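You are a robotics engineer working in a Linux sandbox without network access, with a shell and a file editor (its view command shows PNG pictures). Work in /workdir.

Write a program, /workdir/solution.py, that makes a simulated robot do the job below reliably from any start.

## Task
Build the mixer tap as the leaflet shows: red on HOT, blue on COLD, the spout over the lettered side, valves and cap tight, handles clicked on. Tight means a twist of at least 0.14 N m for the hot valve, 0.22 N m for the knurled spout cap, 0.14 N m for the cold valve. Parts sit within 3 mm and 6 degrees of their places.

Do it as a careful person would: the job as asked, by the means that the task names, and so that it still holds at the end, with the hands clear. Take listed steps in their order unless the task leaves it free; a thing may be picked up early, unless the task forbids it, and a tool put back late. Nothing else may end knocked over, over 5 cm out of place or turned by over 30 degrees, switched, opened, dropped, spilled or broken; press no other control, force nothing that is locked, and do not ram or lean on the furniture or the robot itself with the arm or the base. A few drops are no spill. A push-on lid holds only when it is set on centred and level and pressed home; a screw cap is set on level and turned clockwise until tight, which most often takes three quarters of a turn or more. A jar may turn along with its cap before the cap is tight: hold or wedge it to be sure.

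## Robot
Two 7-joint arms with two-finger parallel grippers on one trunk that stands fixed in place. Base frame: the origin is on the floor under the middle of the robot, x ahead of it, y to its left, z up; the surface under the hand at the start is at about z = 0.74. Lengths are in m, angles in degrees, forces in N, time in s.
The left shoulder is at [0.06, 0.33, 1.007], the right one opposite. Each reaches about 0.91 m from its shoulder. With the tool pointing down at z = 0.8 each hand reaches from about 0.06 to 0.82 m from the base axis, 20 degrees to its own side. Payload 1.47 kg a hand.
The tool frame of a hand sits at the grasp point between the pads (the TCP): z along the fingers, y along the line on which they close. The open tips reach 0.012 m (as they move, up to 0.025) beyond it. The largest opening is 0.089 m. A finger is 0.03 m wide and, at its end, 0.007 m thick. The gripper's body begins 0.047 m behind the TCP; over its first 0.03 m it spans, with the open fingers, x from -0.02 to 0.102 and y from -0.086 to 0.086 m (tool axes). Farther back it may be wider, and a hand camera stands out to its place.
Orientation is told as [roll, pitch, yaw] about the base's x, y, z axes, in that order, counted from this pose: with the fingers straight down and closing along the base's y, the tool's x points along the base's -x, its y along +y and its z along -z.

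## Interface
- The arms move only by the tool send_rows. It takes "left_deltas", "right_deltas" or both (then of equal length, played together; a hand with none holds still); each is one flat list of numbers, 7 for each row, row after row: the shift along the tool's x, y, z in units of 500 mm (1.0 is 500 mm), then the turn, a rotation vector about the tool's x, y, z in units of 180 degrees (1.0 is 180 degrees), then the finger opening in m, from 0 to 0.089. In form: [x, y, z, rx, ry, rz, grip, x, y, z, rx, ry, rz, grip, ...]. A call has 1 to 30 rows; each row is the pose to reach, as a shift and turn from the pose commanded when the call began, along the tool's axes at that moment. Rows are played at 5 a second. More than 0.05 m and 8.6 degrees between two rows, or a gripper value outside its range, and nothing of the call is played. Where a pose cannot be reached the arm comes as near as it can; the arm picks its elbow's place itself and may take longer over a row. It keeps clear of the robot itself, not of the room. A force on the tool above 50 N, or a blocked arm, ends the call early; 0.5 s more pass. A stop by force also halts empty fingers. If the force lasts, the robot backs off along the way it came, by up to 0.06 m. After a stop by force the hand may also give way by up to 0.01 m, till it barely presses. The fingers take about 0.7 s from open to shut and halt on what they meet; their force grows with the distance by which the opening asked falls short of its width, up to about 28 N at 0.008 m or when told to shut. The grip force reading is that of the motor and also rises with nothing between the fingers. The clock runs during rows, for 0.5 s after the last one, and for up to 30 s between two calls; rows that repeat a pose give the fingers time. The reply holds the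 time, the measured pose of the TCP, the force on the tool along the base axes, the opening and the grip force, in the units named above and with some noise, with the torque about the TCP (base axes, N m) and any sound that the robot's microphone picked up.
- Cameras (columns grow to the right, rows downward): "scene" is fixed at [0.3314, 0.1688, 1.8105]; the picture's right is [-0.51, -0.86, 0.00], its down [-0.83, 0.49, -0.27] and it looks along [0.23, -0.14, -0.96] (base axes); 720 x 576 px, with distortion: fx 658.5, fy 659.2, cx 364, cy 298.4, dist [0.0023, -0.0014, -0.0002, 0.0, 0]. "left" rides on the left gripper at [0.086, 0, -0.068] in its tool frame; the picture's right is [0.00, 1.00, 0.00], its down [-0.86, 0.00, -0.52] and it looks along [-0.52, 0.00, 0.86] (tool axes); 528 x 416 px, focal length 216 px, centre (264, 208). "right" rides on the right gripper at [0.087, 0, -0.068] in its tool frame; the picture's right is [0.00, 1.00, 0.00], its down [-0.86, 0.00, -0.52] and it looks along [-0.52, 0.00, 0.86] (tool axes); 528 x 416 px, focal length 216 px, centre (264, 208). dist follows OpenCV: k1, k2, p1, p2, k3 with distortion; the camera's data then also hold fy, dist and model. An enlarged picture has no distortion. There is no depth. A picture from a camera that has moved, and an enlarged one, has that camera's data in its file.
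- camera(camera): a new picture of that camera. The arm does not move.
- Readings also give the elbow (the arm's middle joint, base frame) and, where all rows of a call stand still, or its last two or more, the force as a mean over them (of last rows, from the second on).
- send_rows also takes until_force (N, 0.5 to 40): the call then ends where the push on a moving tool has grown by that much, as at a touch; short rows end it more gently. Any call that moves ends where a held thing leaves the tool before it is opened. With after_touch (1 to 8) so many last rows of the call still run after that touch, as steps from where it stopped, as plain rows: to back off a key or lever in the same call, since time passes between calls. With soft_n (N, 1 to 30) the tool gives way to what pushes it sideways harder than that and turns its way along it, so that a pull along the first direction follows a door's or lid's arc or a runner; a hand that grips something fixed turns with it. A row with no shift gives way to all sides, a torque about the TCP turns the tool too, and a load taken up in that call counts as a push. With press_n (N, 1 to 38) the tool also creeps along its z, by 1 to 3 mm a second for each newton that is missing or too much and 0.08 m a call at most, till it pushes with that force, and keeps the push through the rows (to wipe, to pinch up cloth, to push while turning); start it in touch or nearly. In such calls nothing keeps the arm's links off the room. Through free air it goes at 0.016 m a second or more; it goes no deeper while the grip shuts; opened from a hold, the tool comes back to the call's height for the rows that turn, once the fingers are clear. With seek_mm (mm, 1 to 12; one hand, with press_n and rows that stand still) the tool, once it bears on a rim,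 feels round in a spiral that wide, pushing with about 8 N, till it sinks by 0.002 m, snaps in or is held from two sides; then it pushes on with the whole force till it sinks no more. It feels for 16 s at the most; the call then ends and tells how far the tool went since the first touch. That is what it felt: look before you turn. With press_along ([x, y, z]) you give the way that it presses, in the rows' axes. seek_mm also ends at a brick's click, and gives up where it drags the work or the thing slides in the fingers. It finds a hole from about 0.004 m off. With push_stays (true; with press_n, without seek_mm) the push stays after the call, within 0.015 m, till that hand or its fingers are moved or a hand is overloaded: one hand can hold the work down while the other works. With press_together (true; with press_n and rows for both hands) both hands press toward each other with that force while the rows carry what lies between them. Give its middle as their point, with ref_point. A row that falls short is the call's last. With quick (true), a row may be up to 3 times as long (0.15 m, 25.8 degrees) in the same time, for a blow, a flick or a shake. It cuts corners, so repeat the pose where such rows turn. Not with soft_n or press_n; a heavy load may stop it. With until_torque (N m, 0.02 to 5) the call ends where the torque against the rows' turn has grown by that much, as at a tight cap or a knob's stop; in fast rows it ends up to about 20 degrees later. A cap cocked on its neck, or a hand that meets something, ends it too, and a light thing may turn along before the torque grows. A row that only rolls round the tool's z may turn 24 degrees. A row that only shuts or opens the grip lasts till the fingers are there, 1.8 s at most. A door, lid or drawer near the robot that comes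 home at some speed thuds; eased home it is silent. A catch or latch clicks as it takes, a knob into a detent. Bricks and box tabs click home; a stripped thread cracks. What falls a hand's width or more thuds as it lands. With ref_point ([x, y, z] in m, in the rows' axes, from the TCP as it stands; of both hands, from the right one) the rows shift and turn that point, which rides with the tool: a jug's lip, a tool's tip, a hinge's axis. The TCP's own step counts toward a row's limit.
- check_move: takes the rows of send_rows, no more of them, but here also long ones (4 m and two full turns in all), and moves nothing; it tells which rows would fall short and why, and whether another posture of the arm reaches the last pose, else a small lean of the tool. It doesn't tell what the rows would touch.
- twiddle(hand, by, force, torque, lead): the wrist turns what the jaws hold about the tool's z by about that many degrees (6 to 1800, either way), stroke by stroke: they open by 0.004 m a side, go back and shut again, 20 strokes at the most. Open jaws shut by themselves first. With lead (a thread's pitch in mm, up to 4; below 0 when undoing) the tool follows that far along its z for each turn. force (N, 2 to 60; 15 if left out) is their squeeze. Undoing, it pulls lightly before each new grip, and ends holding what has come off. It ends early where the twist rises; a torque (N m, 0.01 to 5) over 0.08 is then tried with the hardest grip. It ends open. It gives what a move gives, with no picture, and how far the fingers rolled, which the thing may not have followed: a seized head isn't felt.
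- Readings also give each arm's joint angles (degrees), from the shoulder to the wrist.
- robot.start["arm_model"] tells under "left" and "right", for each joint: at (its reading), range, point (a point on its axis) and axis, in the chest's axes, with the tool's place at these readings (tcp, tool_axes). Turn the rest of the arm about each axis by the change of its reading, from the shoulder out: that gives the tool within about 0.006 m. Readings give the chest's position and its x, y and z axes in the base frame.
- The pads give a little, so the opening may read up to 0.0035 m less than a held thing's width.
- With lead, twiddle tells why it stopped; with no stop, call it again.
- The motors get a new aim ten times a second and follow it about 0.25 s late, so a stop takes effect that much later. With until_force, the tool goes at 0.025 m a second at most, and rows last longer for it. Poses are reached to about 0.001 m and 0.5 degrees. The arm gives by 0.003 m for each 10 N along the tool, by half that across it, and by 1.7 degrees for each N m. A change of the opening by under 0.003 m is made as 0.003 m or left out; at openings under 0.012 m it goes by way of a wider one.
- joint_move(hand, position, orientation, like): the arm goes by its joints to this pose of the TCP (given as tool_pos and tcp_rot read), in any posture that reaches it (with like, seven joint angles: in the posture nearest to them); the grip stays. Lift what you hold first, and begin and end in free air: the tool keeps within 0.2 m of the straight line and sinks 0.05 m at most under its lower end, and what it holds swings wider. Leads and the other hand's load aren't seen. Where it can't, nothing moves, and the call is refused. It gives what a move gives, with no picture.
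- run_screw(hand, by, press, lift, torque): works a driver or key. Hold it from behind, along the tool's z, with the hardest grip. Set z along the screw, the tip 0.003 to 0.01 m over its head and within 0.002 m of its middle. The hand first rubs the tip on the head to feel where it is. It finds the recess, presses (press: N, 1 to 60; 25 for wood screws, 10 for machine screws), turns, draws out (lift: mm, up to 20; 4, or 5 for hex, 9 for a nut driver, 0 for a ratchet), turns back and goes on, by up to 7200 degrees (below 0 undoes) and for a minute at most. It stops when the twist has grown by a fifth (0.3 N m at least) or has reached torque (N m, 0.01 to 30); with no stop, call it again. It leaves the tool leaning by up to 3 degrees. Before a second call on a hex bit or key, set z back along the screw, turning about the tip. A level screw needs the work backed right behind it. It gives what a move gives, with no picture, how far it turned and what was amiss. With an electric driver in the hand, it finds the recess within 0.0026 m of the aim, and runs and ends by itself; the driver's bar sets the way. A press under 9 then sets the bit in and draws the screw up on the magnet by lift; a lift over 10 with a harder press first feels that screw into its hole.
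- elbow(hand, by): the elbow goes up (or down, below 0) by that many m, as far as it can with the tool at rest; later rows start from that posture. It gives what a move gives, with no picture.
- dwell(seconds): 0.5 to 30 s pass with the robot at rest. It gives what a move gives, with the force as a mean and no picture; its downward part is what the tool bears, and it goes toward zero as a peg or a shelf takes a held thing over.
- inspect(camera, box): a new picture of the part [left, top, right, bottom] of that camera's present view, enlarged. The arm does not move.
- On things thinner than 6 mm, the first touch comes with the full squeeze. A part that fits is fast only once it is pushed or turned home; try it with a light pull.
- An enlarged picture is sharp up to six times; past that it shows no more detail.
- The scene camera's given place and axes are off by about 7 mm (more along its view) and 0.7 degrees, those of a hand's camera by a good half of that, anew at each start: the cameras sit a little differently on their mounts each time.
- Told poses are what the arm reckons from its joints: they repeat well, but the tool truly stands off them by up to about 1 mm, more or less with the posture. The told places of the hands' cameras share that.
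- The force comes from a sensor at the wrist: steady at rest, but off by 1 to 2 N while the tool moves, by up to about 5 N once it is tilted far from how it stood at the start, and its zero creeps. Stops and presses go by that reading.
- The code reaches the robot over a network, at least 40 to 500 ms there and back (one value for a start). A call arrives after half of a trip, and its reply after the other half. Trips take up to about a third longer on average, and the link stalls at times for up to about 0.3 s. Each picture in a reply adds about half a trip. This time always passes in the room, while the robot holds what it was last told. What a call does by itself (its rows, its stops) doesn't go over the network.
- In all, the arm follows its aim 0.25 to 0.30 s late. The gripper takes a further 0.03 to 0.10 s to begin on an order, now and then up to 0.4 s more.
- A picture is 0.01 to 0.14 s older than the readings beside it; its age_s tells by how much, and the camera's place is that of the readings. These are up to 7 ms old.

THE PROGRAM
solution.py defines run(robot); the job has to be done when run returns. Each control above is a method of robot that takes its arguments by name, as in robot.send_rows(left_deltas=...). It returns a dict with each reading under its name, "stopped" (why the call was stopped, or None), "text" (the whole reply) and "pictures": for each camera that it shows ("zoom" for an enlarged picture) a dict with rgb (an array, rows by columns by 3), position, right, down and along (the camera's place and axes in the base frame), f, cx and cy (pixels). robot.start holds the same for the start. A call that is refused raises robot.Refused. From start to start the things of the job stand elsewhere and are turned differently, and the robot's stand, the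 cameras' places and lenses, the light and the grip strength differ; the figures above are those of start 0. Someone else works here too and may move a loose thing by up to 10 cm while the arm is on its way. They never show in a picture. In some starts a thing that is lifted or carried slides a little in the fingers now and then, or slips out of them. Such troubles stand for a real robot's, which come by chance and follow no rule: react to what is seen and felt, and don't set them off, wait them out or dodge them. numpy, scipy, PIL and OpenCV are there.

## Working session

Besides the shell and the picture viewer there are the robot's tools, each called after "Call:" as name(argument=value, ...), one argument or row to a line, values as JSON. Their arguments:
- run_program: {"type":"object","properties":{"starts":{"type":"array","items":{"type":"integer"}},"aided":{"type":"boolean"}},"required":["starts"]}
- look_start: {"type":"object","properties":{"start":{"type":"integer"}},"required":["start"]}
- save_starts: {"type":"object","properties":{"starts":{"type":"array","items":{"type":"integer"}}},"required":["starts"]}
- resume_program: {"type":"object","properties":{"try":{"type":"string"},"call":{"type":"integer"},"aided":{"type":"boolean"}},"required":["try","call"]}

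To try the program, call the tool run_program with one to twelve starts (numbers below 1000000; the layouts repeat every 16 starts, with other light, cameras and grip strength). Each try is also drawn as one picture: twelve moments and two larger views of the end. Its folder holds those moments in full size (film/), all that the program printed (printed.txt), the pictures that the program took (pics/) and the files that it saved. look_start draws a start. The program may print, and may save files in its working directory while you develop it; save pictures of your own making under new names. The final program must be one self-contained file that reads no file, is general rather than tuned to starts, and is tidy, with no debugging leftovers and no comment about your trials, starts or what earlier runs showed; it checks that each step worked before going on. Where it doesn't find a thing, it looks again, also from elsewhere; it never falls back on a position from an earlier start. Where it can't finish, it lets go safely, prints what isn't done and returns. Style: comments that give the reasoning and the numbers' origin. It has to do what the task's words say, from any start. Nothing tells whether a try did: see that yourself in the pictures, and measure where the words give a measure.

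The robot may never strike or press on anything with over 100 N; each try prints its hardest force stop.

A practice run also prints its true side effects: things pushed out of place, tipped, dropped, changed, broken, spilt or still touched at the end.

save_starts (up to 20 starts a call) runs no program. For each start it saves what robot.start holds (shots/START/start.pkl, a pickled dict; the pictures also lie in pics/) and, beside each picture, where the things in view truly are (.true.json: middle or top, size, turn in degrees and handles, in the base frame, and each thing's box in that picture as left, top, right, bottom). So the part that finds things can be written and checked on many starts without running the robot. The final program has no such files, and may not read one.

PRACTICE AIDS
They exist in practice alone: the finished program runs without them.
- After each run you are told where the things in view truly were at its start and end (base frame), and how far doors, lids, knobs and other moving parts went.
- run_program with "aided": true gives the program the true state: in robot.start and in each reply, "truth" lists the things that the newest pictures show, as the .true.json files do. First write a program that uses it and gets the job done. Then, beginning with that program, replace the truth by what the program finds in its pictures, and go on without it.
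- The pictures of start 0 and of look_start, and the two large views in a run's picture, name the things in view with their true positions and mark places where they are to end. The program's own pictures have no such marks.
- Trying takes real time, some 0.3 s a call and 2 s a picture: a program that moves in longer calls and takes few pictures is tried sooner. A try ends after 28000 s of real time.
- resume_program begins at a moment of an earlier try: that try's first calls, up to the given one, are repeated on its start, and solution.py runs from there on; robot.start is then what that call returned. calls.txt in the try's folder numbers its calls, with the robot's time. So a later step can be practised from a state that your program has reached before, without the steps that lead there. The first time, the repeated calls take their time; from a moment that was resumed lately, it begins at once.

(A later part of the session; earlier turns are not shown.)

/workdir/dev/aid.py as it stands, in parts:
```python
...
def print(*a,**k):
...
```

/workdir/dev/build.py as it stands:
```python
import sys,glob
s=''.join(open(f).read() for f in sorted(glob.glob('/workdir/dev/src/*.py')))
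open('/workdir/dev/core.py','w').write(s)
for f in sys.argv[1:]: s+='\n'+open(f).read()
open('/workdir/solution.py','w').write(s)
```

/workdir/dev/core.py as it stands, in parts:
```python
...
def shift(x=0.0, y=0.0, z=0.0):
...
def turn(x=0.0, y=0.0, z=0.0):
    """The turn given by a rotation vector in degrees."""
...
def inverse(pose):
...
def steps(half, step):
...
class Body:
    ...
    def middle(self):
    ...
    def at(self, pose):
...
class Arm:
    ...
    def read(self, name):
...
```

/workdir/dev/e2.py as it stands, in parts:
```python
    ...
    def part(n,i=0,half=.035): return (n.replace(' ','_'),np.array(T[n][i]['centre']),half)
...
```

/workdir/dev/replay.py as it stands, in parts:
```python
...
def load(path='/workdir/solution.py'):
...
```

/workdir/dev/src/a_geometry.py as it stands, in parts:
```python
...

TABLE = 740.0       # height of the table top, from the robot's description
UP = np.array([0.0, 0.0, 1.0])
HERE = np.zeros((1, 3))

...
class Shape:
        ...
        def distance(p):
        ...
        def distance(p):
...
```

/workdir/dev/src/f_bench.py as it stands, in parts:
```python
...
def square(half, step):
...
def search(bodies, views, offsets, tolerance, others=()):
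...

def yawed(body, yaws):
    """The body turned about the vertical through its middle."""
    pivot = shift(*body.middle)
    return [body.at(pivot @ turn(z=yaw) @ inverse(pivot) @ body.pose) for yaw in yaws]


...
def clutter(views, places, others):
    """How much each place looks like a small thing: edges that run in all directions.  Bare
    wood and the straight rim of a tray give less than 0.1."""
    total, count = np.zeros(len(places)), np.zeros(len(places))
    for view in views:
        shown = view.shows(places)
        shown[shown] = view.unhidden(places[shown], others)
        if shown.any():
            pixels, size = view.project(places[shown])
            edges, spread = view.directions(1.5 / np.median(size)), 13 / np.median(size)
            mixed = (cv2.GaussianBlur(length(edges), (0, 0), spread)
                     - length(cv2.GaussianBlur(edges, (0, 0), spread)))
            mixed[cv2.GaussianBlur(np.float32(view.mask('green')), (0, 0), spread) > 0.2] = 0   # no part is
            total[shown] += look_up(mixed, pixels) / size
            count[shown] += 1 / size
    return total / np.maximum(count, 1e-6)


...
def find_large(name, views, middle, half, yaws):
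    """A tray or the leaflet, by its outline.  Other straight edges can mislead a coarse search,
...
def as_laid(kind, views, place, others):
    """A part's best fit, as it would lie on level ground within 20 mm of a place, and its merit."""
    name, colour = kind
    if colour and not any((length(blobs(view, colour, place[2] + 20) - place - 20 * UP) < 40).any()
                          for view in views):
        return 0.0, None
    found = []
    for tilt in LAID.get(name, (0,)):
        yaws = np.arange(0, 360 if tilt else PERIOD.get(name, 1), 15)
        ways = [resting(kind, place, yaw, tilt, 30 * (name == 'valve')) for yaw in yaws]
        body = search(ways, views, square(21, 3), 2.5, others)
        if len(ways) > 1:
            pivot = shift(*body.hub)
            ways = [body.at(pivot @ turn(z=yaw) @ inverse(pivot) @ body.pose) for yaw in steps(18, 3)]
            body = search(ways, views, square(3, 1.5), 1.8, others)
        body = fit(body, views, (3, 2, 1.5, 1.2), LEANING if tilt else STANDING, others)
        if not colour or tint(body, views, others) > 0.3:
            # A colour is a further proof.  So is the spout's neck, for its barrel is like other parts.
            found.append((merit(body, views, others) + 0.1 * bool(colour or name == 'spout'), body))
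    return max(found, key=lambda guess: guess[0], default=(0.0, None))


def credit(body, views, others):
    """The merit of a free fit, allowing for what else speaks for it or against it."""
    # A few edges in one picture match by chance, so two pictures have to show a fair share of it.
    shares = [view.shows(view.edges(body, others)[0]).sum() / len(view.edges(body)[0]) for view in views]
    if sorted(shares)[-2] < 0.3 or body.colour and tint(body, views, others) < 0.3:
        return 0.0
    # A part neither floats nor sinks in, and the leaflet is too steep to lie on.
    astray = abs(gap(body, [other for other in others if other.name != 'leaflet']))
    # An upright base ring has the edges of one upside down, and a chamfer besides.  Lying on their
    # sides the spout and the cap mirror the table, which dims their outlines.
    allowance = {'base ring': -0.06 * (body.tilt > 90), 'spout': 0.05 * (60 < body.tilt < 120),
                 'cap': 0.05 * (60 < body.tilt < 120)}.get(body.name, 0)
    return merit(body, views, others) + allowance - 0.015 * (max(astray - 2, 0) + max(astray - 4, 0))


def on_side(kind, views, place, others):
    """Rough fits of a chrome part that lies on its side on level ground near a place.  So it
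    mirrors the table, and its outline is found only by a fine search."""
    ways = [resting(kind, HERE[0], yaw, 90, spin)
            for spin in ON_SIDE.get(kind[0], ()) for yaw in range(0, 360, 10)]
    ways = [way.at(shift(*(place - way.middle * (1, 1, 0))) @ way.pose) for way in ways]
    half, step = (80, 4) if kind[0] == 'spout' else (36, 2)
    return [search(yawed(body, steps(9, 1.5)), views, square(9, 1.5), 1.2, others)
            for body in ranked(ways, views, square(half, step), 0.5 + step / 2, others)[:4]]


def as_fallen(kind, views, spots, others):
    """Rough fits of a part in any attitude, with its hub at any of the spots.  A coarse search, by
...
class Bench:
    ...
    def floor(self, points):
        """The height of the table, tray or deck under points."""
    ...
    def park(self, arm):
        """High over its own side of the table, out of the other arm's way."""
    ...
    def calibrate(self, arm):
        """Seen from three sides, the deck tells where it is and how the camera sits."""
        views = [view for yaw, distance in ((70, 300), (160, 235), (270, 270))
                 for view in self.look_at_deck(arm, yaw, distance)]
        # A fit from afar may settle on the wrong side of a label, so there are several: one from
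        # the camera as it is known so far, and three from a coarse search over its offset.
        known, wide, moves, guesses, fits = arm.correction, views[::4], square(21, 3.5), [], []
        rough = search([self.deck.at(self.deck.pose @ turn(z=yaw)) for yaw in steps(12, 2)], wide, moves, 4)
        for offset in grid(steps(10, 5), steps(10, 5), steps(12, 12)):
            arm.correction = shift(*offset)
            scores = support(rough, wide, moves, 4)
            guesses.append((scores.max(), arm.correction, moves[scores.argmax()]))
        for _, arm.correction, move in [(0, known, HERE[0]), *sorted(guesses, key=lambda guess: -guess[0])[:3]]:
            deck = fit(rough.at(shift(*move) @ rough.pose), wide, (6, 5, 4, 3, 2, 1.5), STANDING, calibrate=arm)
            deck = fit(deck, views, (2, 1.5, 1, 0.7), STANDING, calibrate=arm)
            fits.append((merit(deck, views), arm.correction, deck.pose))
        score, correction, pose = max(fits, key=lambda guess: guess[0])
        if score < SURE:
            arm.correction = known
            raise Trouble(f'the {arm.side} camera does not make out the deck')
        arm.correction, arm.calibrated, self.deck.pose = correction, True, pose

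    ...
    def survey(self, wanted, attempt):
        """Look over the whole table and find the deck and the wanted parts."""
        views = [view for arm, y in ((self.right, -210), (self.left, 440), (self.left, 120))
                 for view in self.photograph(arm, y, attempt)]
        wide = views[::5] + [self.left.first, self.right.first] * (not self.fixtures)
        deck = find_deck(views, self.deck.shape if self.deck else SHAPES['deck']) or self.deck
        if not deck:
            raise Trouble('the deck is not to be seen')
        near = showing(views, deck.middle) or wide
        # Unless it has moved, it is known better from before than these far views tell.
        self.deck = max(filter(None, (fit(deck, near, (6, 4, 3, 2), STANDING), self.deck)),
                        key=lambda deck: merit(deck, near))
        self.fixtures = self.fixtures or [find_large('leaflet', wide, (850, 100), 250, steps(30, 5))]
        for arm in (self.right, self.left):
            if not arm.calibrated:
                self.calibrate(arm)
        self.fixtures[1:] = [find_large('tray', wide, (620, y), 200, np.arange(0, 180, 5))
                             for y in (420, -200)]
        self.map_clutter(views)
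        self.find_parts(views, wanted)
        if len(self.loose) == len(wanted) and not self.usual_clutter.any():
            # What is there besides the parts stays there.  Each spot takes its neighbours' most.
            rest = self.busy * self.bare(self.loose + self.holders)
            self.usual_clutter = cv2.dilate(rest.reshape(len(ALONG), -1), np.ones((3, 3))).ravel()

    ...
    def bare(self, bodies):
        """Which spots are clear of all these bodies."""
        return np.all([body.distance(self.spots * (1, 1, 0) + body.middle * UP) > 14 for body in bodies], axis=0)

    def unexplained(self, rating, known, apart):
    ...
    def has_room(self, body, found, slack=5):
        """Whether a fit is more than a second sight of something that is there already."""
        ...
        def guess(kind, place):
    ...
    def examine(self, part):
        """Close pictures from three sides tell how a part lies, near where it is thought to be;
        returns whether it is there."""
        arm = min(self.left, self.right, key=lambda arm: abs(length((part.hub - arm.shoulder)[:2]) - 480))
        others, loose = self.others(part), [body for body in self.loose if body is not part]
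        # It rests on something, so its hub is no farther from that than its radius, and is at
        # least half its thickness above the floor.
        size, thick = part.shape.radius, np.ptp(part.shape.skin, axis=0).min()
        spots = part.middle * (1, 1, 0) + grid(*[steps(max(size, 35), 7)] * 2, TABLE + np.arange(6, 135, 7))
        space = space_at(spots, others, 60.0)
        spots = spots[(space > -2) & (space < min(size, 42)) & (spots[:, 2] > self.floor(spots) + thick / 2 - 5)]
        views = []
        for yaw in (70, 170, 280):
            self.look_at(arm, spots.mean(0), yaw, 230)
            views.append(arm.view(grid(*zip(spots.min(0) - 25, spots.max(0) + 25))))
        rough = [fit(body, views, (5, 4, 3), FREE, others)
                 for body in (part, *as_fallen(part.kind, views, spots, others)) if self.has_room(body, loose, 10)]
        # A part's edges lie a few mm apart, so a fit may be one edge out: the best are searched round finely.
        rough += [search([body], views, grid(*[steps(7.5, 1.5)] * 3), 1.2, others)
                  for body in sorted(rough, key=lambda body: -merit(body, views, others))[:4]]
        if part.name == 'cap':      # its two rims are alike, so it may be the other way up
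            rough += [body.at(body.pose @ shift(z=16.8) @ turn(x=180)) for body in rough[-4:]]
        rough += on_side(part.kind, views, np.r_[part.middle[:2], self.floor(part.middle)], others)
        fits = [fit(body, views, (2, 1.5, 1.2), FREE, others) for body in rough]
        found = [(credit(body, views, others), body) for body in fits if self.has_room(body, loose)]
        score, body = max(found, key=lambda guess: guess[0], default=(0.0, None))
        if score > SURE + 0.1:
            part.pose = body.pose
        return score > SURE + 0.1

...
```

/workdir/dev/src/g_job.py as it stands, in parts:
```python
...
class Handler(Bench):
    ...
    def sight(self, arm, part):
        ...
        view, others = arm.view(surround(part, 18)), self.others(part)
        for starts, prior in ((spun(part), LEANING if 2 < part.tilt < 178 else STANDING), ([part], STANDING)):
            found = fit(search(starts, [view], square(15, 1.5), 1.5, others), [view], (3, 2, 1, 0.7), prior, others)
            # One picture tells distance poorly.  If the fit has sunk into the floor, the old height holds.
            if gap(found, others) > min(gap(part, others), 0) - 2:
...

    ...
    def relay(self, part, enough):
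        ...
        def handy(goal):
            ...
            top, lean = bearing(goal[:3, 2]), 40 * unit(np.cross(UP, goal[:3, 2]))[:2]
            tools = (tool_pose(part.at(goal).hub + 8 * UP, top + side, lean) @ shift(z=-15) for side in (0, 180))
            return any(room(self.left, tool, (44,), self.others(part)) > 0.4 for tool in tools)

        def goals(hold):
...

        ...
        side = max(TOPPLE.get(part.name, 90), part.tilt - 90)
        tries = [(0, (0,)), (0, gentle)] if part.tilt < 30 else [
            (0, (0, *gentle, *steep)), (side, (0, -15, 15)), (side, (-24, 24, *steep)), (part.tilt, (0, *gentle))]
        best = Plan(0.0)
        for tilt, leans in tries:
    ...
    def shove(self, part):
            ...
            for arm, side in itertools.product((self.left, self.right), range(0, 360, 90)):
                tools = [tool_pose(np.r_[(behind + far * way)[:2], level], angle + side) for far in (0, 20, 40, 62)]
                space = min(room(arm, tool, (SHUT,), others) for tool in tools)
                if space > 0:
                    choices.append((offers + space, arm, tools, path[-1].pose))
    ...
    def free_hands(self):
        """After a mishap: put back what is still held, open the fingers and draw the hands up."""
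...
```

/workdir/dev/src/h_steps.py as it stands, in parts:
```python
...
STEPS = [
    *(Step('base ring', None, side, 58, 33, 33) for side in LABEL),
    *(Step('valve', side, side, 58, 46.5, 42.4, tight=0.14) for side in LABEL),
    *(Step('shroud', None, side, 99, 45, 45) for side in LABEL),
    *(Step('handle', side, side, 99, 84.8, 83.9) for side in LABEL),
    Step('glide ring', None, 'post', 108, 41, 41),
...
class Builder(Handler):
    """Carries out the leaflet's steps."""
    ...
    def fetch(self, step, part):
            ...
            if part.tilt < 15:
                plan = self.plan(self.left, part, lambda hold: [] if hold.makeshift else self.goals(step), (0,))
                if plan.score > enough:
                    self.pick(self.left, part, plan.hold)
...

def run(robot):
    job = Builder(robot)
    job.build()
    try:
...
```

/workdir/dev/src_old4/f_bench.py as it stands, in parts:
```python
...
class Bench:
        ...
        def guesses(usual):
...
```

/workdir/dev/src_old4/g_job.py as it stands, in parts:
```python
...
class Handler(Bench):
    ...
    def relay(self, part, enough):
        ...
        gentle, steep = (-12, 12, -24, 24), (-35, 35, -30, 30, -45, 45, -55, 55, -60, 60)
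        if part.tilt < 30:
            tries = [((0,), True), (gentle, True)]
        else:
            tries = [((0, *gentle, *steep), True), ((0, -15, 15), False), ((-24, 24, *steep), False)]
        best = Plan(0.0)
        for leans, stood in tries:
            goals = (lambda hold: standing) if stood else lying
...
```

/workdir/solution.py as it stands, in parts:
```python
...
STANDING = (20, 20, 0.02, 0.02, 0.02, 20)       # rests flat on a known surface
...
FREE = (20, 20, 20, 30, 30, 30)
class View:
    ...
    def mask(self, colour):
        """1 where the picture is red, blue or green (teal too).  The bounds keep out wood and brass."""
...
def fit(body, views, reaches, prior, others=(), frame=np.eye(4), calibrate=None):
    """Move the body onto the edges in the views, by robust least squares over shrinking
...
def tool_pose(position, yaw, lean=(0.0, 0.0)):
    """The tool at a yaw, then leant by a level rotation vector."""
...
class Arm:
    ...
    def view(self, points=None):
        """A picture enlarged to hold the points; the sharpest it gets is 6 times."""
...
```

View /workdir/pics/a.png

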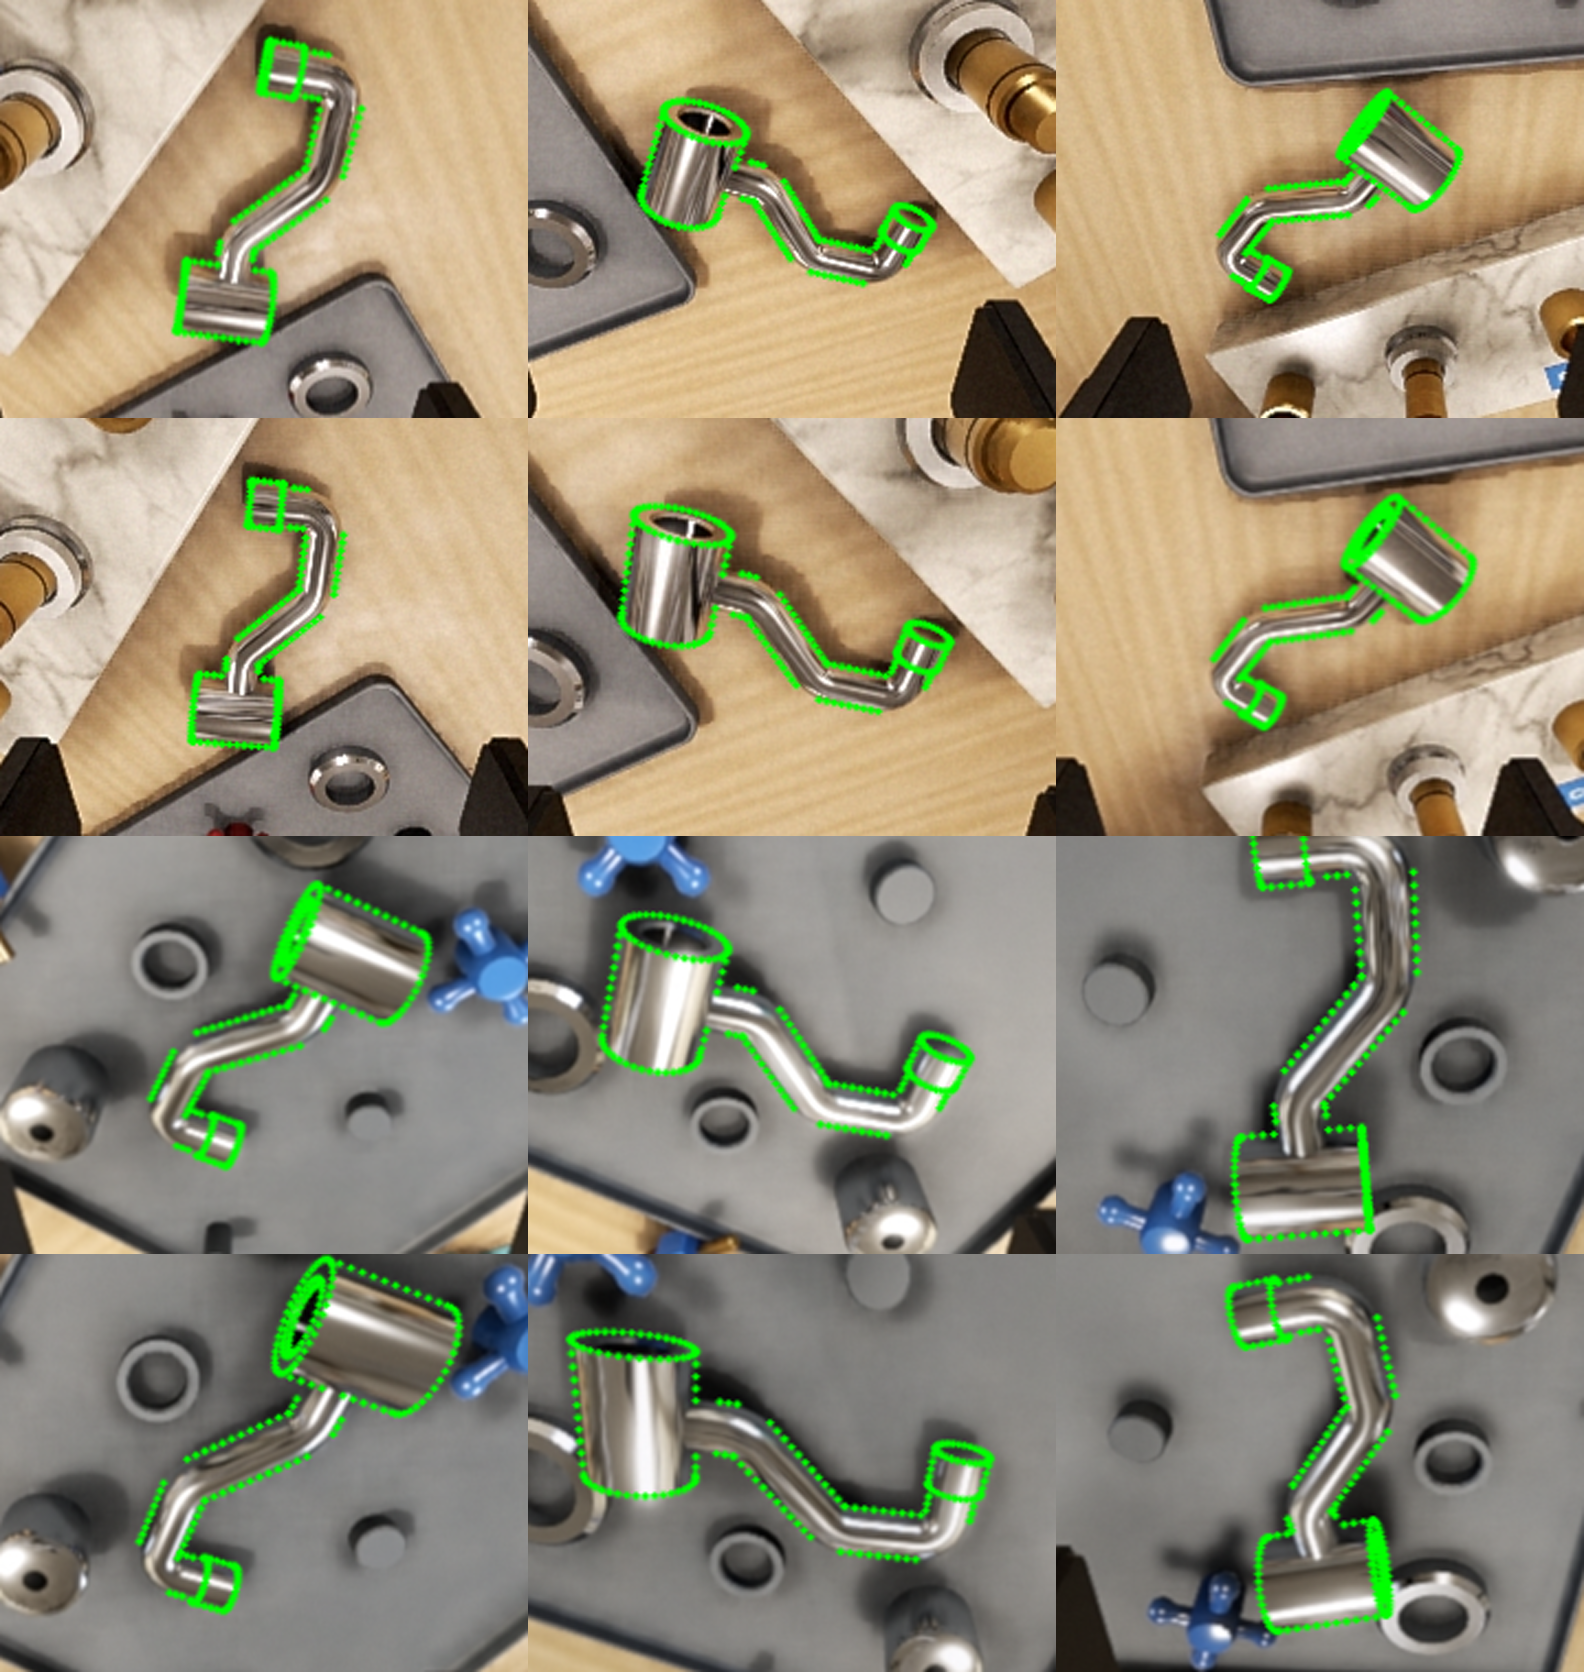

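```bash
cd /workdir/dev; nproc; free -g | head -2; python3 - <<'E'
p='src/f_bench.py'; s=open(p).read()
s=s.replace('''def yawed(body, yaws):
    """The body turned about the vertical through its middle."""
    pivot = shift(*body.middle)
    return [body.at(pivot @ turn(z=yaw) @ inverse(pivot) @ body.pose) for yaw in yaws]
''','''def yawed(body, pivot, yaws):
    """The body turned about the vertical through a point."""
    return [body.at(shift(*pivot) @ turn(z=yaw) @ shift(*-pivot) @ body.pose) for yaw in yaws]
''')
s=s.replace('yawed(body, steps(9, 1.5))','yawed(body, body.middle, steps(9, 1.5))')
s=s.replace('''            pivot = shift(*body.hub)
            ways = [body.at(pivot @ turn(z=yaw) @ inverse(pivot) @ body.pose) for yaw in steps(18, 3)]
            body = search(ways, views, square(3, 1.5), 1.8, others)
''','''            body = search(yawed(body, body.hub, steps(18, 3)), views, square(3, 1.5), 1.8, others)
''')
s=s.replace("'spout': 0.05 * (60","'spout': 0.07 * (60")
open(p,'w').write(s)
import pickle,glob,numpy as np
L=[]
for f in sorted(glob.glob('/workdir/runs/02[2-7]*/notes.pkl')):
    for n in pickle.load(open(f,'rb')):
        if n['what']=='examine' and n['name'] in('spout','cap','shroud'):
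            t=np.degrees(np.arccos(np.clip(n['after'][2,2],-1,1)))
            print(f.split('/')[-2],n['call'],n['name'],n['ok'],round(t)) if n['ok'] else None
E
cd ..; python3 dev/build.py
```

```text
2
               total        used        free      shared  buff/cache   available
Mem:               3           0           3           0           0           3
022_start100 402 shroud True 180
022_start100 420 shroud True 89
022_start102 423 shroud True 27
022_start102 854 spout True 90
022_start102 942 spout True 90
022_start102 1028 cap True 180
022_start102 1122 cap True 3
022_start103 363 shroud True 0
022_start103 371 shroud True 0
022_start103 761 spout True 90
022_start103 819 spout True 92
022_start103 992 spout True 90
022_start103 1101 spout True 90
022_start103 1186 cap True 0
022_start105 383 shroud True 0
022_start105 609 spout True 91
022_start105 702 spout True 69
022_start105 813 spout True 90
022_start105 904 spout True 90
022_start105 1011 spout True 11
022_start105 1097 spout True 11
022_start107 489 shroud True 0
022_start107 497 shroud True 1
022_start107 554 shroud True 0
022_start107 562 shroud True 180
022_start107 580 shroud True 180
022_start107 600 shroud True 90
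022_start107 654 shroud True 0
022_start107 662 shroud True 90
022_start107 922 spout True 124
022_start107 1320 spout True 127
022_start107 1474 spout True 91
022_start107 1606 spout True 96
022_start110 366 shroud True 0
022_start110 412 shroud True 90
022_start110 708 spout True 91
022_start110 778 spout True 91
022_start110 839 spout True 91
022_start110 1075 spout True 90
022_start96 395 shroud True 0
022_start96 724 spout True 92
022_start96 782 spout True 90
022_start96 869 cap True 1
022_start98 308 shroud True 0
022_start98 539 spout True 91
026_start120 161 spout True 12
026_start120 234 cap True 1
026_start120 333 cap True 0
026_start120 423 cap True 1
026_start121 163 spout True 92
026_start121 252 cap True 18
026_start121 307 cap True 89
026_start122 152 spout True 11
026_start122 229 cap True 1
026_start123 152 spout True 11
026_start123 204 spout True 11
026_start123 262 spout True 11
026_start127 282 spout True 41
027_start121 168 spout True 90
027_start121 251 cap True 0
027_start122 170 spout True 90
027_start122 257 cap True 179
027_start122 273 cap True 90
027_start123 158 spout True 90
027_start127 227 spout True 90
027_start127 317 cap True 179
027_start127 334 cap True 90
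```

```bash
cd /workdir/dev; export OMP_NUM_THREADS=1 OPENBLAS_NUM_THREADS=1; (python3 t26.py 027_start120:161 027_start121:168 027_start122:273 026_start121:307 022_start100:420 022_start110:412 027_start122:257 > /tmp/a.txt 2>&1 &  python3 t26.py 027_start125:158 027_start127:334 022_start107:600 022_start103:761 022_start107:662 027_start120:174 027_start127:317 > /tmp/b.txt 2>&1; wait); cat /tmp/a.txt /tmp/b.txt; cd ..; awk 'length>110{print FILENAME":"FNR": "length}' dev/src/*.py
```

```text
027_start120:161 spout False -> True [499. 196. 755.] 90 0.58 96s
027_start121:168 spout True -> True [522.  64. 756.] 90 0.55 92s
027_start122:273 cap True -> True [ 374. -105.  759.] 90 0.62 13s
026_start121:307 cap True -> True [401. -77. 759.] 90 0.63 14s
022_start100:420 shroud True -> True [ 450. -100.  761.] 90 0.6 15s
022_start110:412 shroud True -> True [546. 491. 764.] 90 0.63 17s
027_start122:257 cap True -> True [674. 251. 755.] 179 0.67 15s
027_start125:158 spout False -> True [ 582. -158.  759.] 91 0.56 94s
027_start127:334 cap True -> True [ 373. -102.  759.] 90 0.64 12s
022_start107:600 shroud True -> True [ 369. -101.  760.] 90 0.6 15s
022_start103:761 spout True -> True [ 622. -145.  759.] 90 0.7 61s
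022_start107:662 shroud True -> True [ 369. -101.  760.] 90 0.58 16s
027_start120:174 spout False -> False  0 -0.32 104s
027_start127:317 cap True -> True [575. 155. 752.] 179 0.74 14s
dev/src/f_bench.py:304: 112
dev/src/f_bench.py:305: 112
dev/src/f_bench.py:359: 113
dev/src/f_bench.py:419: 113
dev/src/f_bench.py:425: 115
dev/src/g_job.py:80: 116
dev/src/g_job.py:170: 113
dev/src/g_job.py:187: 114
dev/src/g_job.py:216: 116
dev/src/h_steps.py:108: 112
```

```bash
cd /workdir/dev; cp -r src src_old8; python3 - <<'E'
import glob,re
def sub(p,a,b):
    p='src/'+p; s=open(p).read(); assert s.count(a)==1,(p,a,s.count(a)); open(p,'w').write(s.replace(a,b))
sub('a_geometry.py',"HERE = np.zeros((1, 3))","HERE = np.zeros((1, 3))     # a list of offsets that leaves a thing where it is")
sub('a_geometry.py',"TABLE = 740.0       # height","TABLE = 740.0               # height")
sub('f_bench.py',"""            mixed[cv2.GaussianBlur(np.float32(view.mask('green')), (0, 0), spread) > 0.2] = 0   # no part is
""","""            # No part is green, so the folds of a green cloth are left out.
            mixed[cv2.GaussianBlur(np.float32(view.mask('green')), (0, 0), spread) > 0.2] = 0
""")
sub('f_bench.py',"""        for _, arm.correction, move in [(0, known, HERE[0]), *sorted(guesses, key=lambda guess: -guess[0])[:3]]:
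            deck = fit(rough.at(shift(*move) @ rough.pose), wide, (6, 5, 4, 3, 2, 1.5), STANDING, calibrate=arm)
""","""        guesses.sort(key=lambda guess: -guess[0])
        for _, correction, move in [(0, known, HERE[0]), *guesses[:3]]:
            arm.correction, deck = correction, rough.at(shift(*move) @ rough.pose)
            deck = fit(deck, wide, (6, 5, 4, 3, 2, 1.5), STANDING, calibrate=arm)
""")
sub('f_bench.py',"""        return np.all([body.distance(self.spots * (1, 1, 0) + body.middle * UP) > 14 for body in bodies], axis=0)
""","""        level = self.spots * (1, 1, 0)
        return np.all([body.distance(level + body.middle * UP) > 14 for body in bodies], axis=0)
""")
sub('f_bench.py',"""        spots = spots[(space > -2) & (space < min(size, 42)) & (spots[:, 2] > self.floor(spots) + thick / 2 - 5)]
""","""        raised = spots[:, 2] > self.floor(spots) + thick / 2 - 5
        spots = spots[(space > -2) & (space < min(size, 42)) & raised]
""")
sub('f_bench.py',"""        rough = [fit(body, views, (5, 4, 3), FREE, others)
                 for body in (part, *as_fallen(part.kind, views, spots, others)) if self.has_room(body, loose, 10)]
""","""        starts = part, *as_fallen(part.kind, views, spots, others)
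        rough = [fit(body, views, (5, 4, 3), FREE, others)
                 for body in starts if self.has_room(body, loose, 10)]
""")
sub('f_bench.py',"""        self.fixtures = self.fixtures or [find_large('leaflet',""","""        # The leaflet is sought along the back of the table, and a tray in each arm's whole reach.
        self.fixtures = self.fixtures or [find_large('leaflet',""")
sub('g_job.py',"""            found = fit(search(starts, [view], square(15, 1.5), 1.5, others), [view], (3, 2, 1, 0.7), prior, others)
""","""            found = search(starts, [view], square(15, 1.5), 1.5, others)
            found = fit(found, [view], (3, 2, 1, 0.7), prior, others)
""")
sub('g_job.py',"""            tools = (tool_pose(part.at(goal).hub + 8 * UP, top + side, lean) @ shift(z=-15) for side in (0, 180))
""","""            place = part.at(goal).hub + 8 * UP
            tools = (tool_pose(place, top + side, lean) @ shift(z=-15) for side in (0, 180))
""")
sub('g_job.py',"""        tries = [(0, (0,)), (0, gentle)] if part.tilt < 30 else [
            (0, (0, *gentle, *steep)), (side, (0, -15, 15)), (side, (-24, 24, *steep)), (part.tilt, (0, *gentle))]
""","""        if part.tilt < 30:
            tries = [(0, (0,)), (0, gentle)]
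        else:
            tries = [(0, (0, *gentle, *steep)), (side, (0, -15, 15)), (side, (-24, 24, *steep)),
                     (part.tilt, (0, *gentle))]
""")
sub('g_job.py',"""                tools = [tool_pose(np.r_[(behind + far * way)[:2], level], angle + side) for far in (0, 20, 40, 62)]
""","""                tools = [tool_pose(np.r_[(behind + far * way)[:2], level], angle + side)
                         for far in (0, 20, 40, 62)]
""")
sub('h_steps.py',"""                plan = self.plan(self.left, part, lambda hold: [] if hold.makeshift else self.goals(step), (0,))
""","""                goals = self.goals(step)
                plan = self.plan(self.left, part, lambda hold: [] if hold.makeshift else goals, (0,))
""")
s=open('src/h_steps.py').read(); i=s.index("\n\ndef run(robot):")
s=s[:i]+'''
    def withdraw(self):
        self.free_hands()
        for arm in (self.left, self.right):
            self.park(arm)


def run(robot):
    job = Builder(robot)
    # Whatever stops the work, the hands let go and draw back, and what is left undone is told.
    for action in (job.build, job.withdraw):
        try:
            action()
        except Exception as error:
            print(f'Could not {action.__name__}: {error!r}.')
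    undone = ', '.join(str(step) for step in STEPS if step not in job.fitted)
    print(f'Not done: {undone}.' if undone else 'The tap is built.')
'''
open('src/h_steps.py','w').write(s)
for f in sorted(glob.glob('src/*.py')):
    s=open(f).read().strip('\n')+'\n'
    open(f,'w').write(s if 'a_geo' in f else '\n\n'+s)
E
cd ..; python3 dev/build.py; awk 'length>110{print FNR": "length}' solution.py; python3 -m pyflakes solution.py 2>&1 | head; python3 -m pycodestyle --max-line-length=110 solution.py 2>&1 | head; grep -n -B3 "^# -----" solution.py | head -50; tail -32 solution.py; cat dev/aid.py | head -60
```

```text
python3.13: No module named pyflakes
python3.13: No module named pycodestyle
22-    """A step went wrong in a way that a fresh look and a new attempt may mend."""
23-
24-
25:# ------------------------------------------------------------------ geometry
--
251-    return least
252-
253-
254:# -------------------------------------------------------------------- models
--
372-    return shape.tube(0, 48, -300, -160)
373-
374-
375:# -------------------------------------------------------------------- vision
--
613-    return body
614-
615-
616:# ---------------------------------------------------------------------- arms
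--
802-        return View(reply['pictures']['zoom'], self)
803-
804-
805:# ------------------------------------------------------------------ planning
--
933-    raise Trouble(f'no free way for the {arm.side} arm')
934-
935-
936:# ------------------------------------------------------------- finding things
--
1131-            yield body
1132-
1133-
1134:# --------------------------------------------------------------------- bench
--
1402-                return
1403-
1404-
1405:# ------------------------------------------------------------------ handling
--
1652-                arm.send(arm.through([backed(arm.pose, 30), shift(z=40) @ backed(arm.pose, 30)], 15))
1653-
1654-
1655:# ------------------------------------------------------------------- the job
    def begin(self):
        for attempt in range(4):
            try:
                self.survey(self.wanted(), attempt)
                return True
            except (Trouble, self.robot.Refused) as trouble:
                print(f'Looking over the table: {trouble}.')
        return False

    def build(self):
        if self.begin() and all(self.install(step) for step in STEPS):
            # The cap may have dragged the spout too far, and turning that back may ease the cap.
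            self.swivelled = False
            if self.revisit(SPOUT) and self.swivelled:
                self.revisit(CAP)

    def withdraw(self):
        self.free_hands()
        for arm in (self.left, self.right):
            self.park(arm)


def run(robot):
    job = Builder(robot)
    # Whatever stops the work, the hands let go and draw back, and what is left undone is told.
    for action in (job.build, job.withdraw):
        try:
            action()
        except Exception as error:
            print(f'Could not {action.__name__}: {error!r}.')
    undone = ', '.join(str(step) for step in STEPS if step not in job.fitted)
    print(f'Not done: {undone}.' if undone else 'The tap is built.')
# ---- development helpers (not part of the final program)
import pickle, time, traceback
import builtins, sys
LOGF=[None]; NOTES=[]
def print(*a,**k):
    if LOGF[0] is None: builtins.print(*a,**k)
    else: builtins.print(*a,**k,file=LOGF[0],flush=True)
class Recorder:
    def __init__(s, robot):
        s.r=robot; s.Refused=robot.Refused; s.start=robot.start; s.log=[]; s.last=robot.start
    def __getattr__(s,name):
        def call(**k):
            r=getattr(s.r,name)(**k)
            d=dict(r); d['pictures']={c:{a:b for a,b in p.items() if a!='rgb'} for c,p in r.get('pictures',{}).items()}
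            s.log.append((name,k,d))
            if 'left_tool_pos' in r: s.last=r
            return r
        return call
    def dump(s):
        pickle.dump((s.start,s.log),open('log.pkl','wb')); pickle.dump(NOTES,open('notes.pkl','wb'))
def fmt(P): return 't'+str(np.round(P[:3,3],2).tolist())+' r'+str(np.round(turn_of(P),1).tolist())
def state(arm,tag=''):
    L,h=arm.reply,arm.side
    extra=[l for l in L['text'].split('\n') if not l.startswith(('t:','left_','right_','chest','left joints','right joints','stopped'))]
    print(f"#{len(getattr(arm.robot,'log',[]))} {tag} t={L['t']} p={np.round(arm.pose[:3,3],1).tolist()} r={L[h+'_tcp_rot']} F={L[h+'_wrist_force']} T={L[h+'_torque']} w={arm.width:.1f} gf={L[h+'_grasp_force']} {(L['stopped'] or '')[:60]}",*extra)
def truth_bodies(truth):
    out=[]
    for t in truth:
        if 'yaw' not in t: continue
        n=t['name']; c=np.array(t['centre'])*1000; yaw=t['yaw']; tilt=t['tilt']; foot=t['foot_top_z'][0]*1000
        colour='red' if n.startswith('hot') else 'blue' if n.startswith('cold') else None
        key=[k for k in ('deck','base ring','shroud','glide ring','neck spout','valve','handle','cap','tray','leaflet') if n.endswith(k)]
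        if not key: continue
        k=key[0].replace('neck ','')
        if k=='valve' and tilt>20: P=shift(*c)@turn(z=yaw-90)@turn(y=tilt)@turn(z=90)@shift(z=-28)
        elif k=='spout': P=shift(c[0],c[1],foot)@turn(z=yaw-90)@shift(x=-55)
        elif k=='leaflet':
            P=shift(c[0],c[1],TABLE)@turn(z=wrapped(yaw+90,180))@shift(x=-96)
        else: P=shift(c[0],c[1],foot)@turn(z=yaw)
        out.append(Body(SHAPES[k],P,k,colour))
    return out
go=run
def run(robot):
    robot=Recorder(robot); LOGF[0]=open('log.txt','w')
    try: go(robot)
    except Exception:
        print(traceback.format_exc()); builtins.print(traceback.format_exc().strip().split('\n')[-1])
    finally: robot.dump()
```

```bash
cd /workdir; python3 - <<'E'
import ast,re,collections
s=open('solution.py').read(); t=ast.parse(s)
use=collections.Counter([n.id for n in ast.walk(t) if isinstance(n,ast.Name) and isinstance(n.ctx,ast.Load)]+[n.attr for n in ast.walk(t) if isinstance(n,ast.Attribute) and isinstance(n.ctx,ast.Load)])
defs=[n.name for n in ast.walk(t) if isinstance(n,(ast.FunctionDef,ast.ClassDef))]+[n.id for n in ast.walk(t) if isinstance(n,ast.Name) and isinstance(n.ctx,ast.Store)]+[n.attr for n in ast.walk(t) if isinstance(n,ast.Attribute) and isinstance(n.ctx,ast.Store)]
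print('unused',sorted({d for d in defs if not use[d]}))
for f in ast.walk(t):
    if isinstance(f,ast.FunctionDef):
        L={n.id for n in ast.walk(f) if isinstance(n,ast.Name) and isinstance(n.ctx,ast.Load)}
        u=[a.arg for a in f.args.args if a.arg not in L and a.arg!='self']+[n.id for n in ast.walk(f) if isinstance(n,ast.Name) and isinstance(n.ctx,ast.Store) and n.id not in L and n.id!='_']
        if u: print(f.name,u)
print([ (i+1,l.strip()) for i,l in enumerate(s.split('\n')) if re.search(r'#.*\b(trial|tried|run|start \d|debug|earlier)\b',l)])
E
cat dev/dryall.sh; sh dev/dryall.sh 2>&1 | tail -18; python3 dev/build.py; cmp solution.py dev/core.py && echo plain
```

```text
unused ['_', '__init__', '__str__']
[]
cd /workdir/dev; (python3 dry.py 0 1 2 3 4 5 6 7 > /tmp/a.txt 2>&1 &  python3 dry.py 8 9 10 11 12 13 14 15 > /tmp/b.txt 2>&1; wait); cat /tmp/a.txt /tmp/b.txt | cut -c1-300
0 12s 437s !ease-0.07 drawn0 |ba L8 |ba L10 |va L8 L5/45 L10 |va R3/15em L4/47 L10 |sh L10 |sh R9 L6 |ha L10 |ha R9 L6 |gl L10 |sp R3 L5/11 |ca L10
1 11s 399s drawn0 |ba L10 |ba L10 |va L10/15 R9/35 L8 |va L4/35 L10 |sh L10 |sh R10 L7 |ha L10 |ha L3 |gl L10 |sp R10 L6/11 |ca L10
2 12s 398s drawn0 |ba L10 |ba L10 |va L5/15n L4/35 L10 |va R10 L4/35 L10 |sh L10 |sh L3 |ha L10 |ha L6 |gl L10 |sp R5 L6/11 |ca L10
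3 9s 399s drawn0 |ba L8 |ba L10 |va L10/15 L3/35 L10 |va R2/31n L10 |sh L10 |sh R8 L6 |ha L9 |ha L10 |gl L10 |sp R7 L6/11 |ca L10
4 13s 461s drawn39 |ba L7 |ba L10 |va L5/35 L6 |va R3/15em L7/47 L10 |sh L8 |sh R10 L10 |ha L5 |ha R9/12 L9 |gl L8 |sp R6/24 L6/11 |ca L10/24 L10
5 11s 412s drawn0 |ba L10 |ba L10 |va L6 L4/35 L10 |va L8/45 L10 |sh L8 |sh R9 L10 |ha L8 |ha R10 L10 |gl L10 |sp R6 L4/11 |ca L10
6 10s 402s !ease-0.09 drawn0 |ba L10 |ba L10 |va L3n L3/35 L10 |va R8/35 L8 |sh L10 |sh R10 L7 |ha L9 |ha L3 |gl L10 |sp R10 L6/11 |ca L10
7 9s 425s drawn0 |ba L10 |ba L10 |va L9/15 R7/35 L7 |va L4/35 L10 |sh L4 |sh R10 L7 |ha L10 |ha L3 |gl L10 |sp R5 L6/11 |ca L10
8 11s 437s !ease-0.21 drawn0 |ba L8 |ba L10 |va L6n L3/45 L7 |va R5/15n L4/45 L10 |sh L10 |sh R8 L8 |ha L10 |ha R8 L8 |gl L10 |sp R3 L5/11 |ca L10
9 10s 391s drawn0 |ba L10 |ba L10 |va L2em L4/45 L10 |va R2/24n L9 |sh L10 |sh R10 L7 |ha L10 |ha L5 |gl L10 |sp R7 L6/11 |ca L10
10 10s 415s !ease-0.49 drawn0 |ba L8 |ba L8 |va L3/15em L6/56 L10 |va L4/24 L6 |sh L10 |sh R10 L7 |ha L10 |ha R10 L5 |gl L10 |sp R5 L6/11 |ca L10
11 9s 381s !ease-0.16 drawn0 |ba L8 |ba L10 |va L5/60 L7 |va R5/35 L9 |sh L4 |sh R10 L8 |ha L6 |ha L3 |gl L10 |sp R7 L6/11 |ca L10
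12 8s 378s !ease-0.19 drawn0 |ba L8 |ba L10 |va L3/45 L10 |va R4/30 L7 |sh L8 |sh R9 L6 |ha L10 |ha L7 |gl L10 |sp R5 L6/11 |ca L10
13 10s 397s !ease-0.39 !ease-0.07 drawn0 |ba L8 |ba L10 |va L3/15em R7/38 L8 |va R3/31n L8 |sh L4 |sh R9 L8 |ha L10 |ha L7 |gl L10 |sp R9 L6/11 |ca L10
14 10s 425s !ease-0.52 drawn39 |ba L6 |ba R10 L7 |va L5/24 L5 |va L5/24 L10 |sh L7 |sh R10 L8 |ha L4 |ha R9 L7 |gl L10 |sp R7 L5/11 |ca L10
15 11s 439s !ease-0.19 drawn0 |ba L8 |ba L9 |va L3/35 L10 |va R3/15em L4/33 L10 |sh L9/24 L8 |sh R9 L6 |ha L10 |ha R9 L6 |gl L10 |sp R3 L5/11 |ca L10
plain
```

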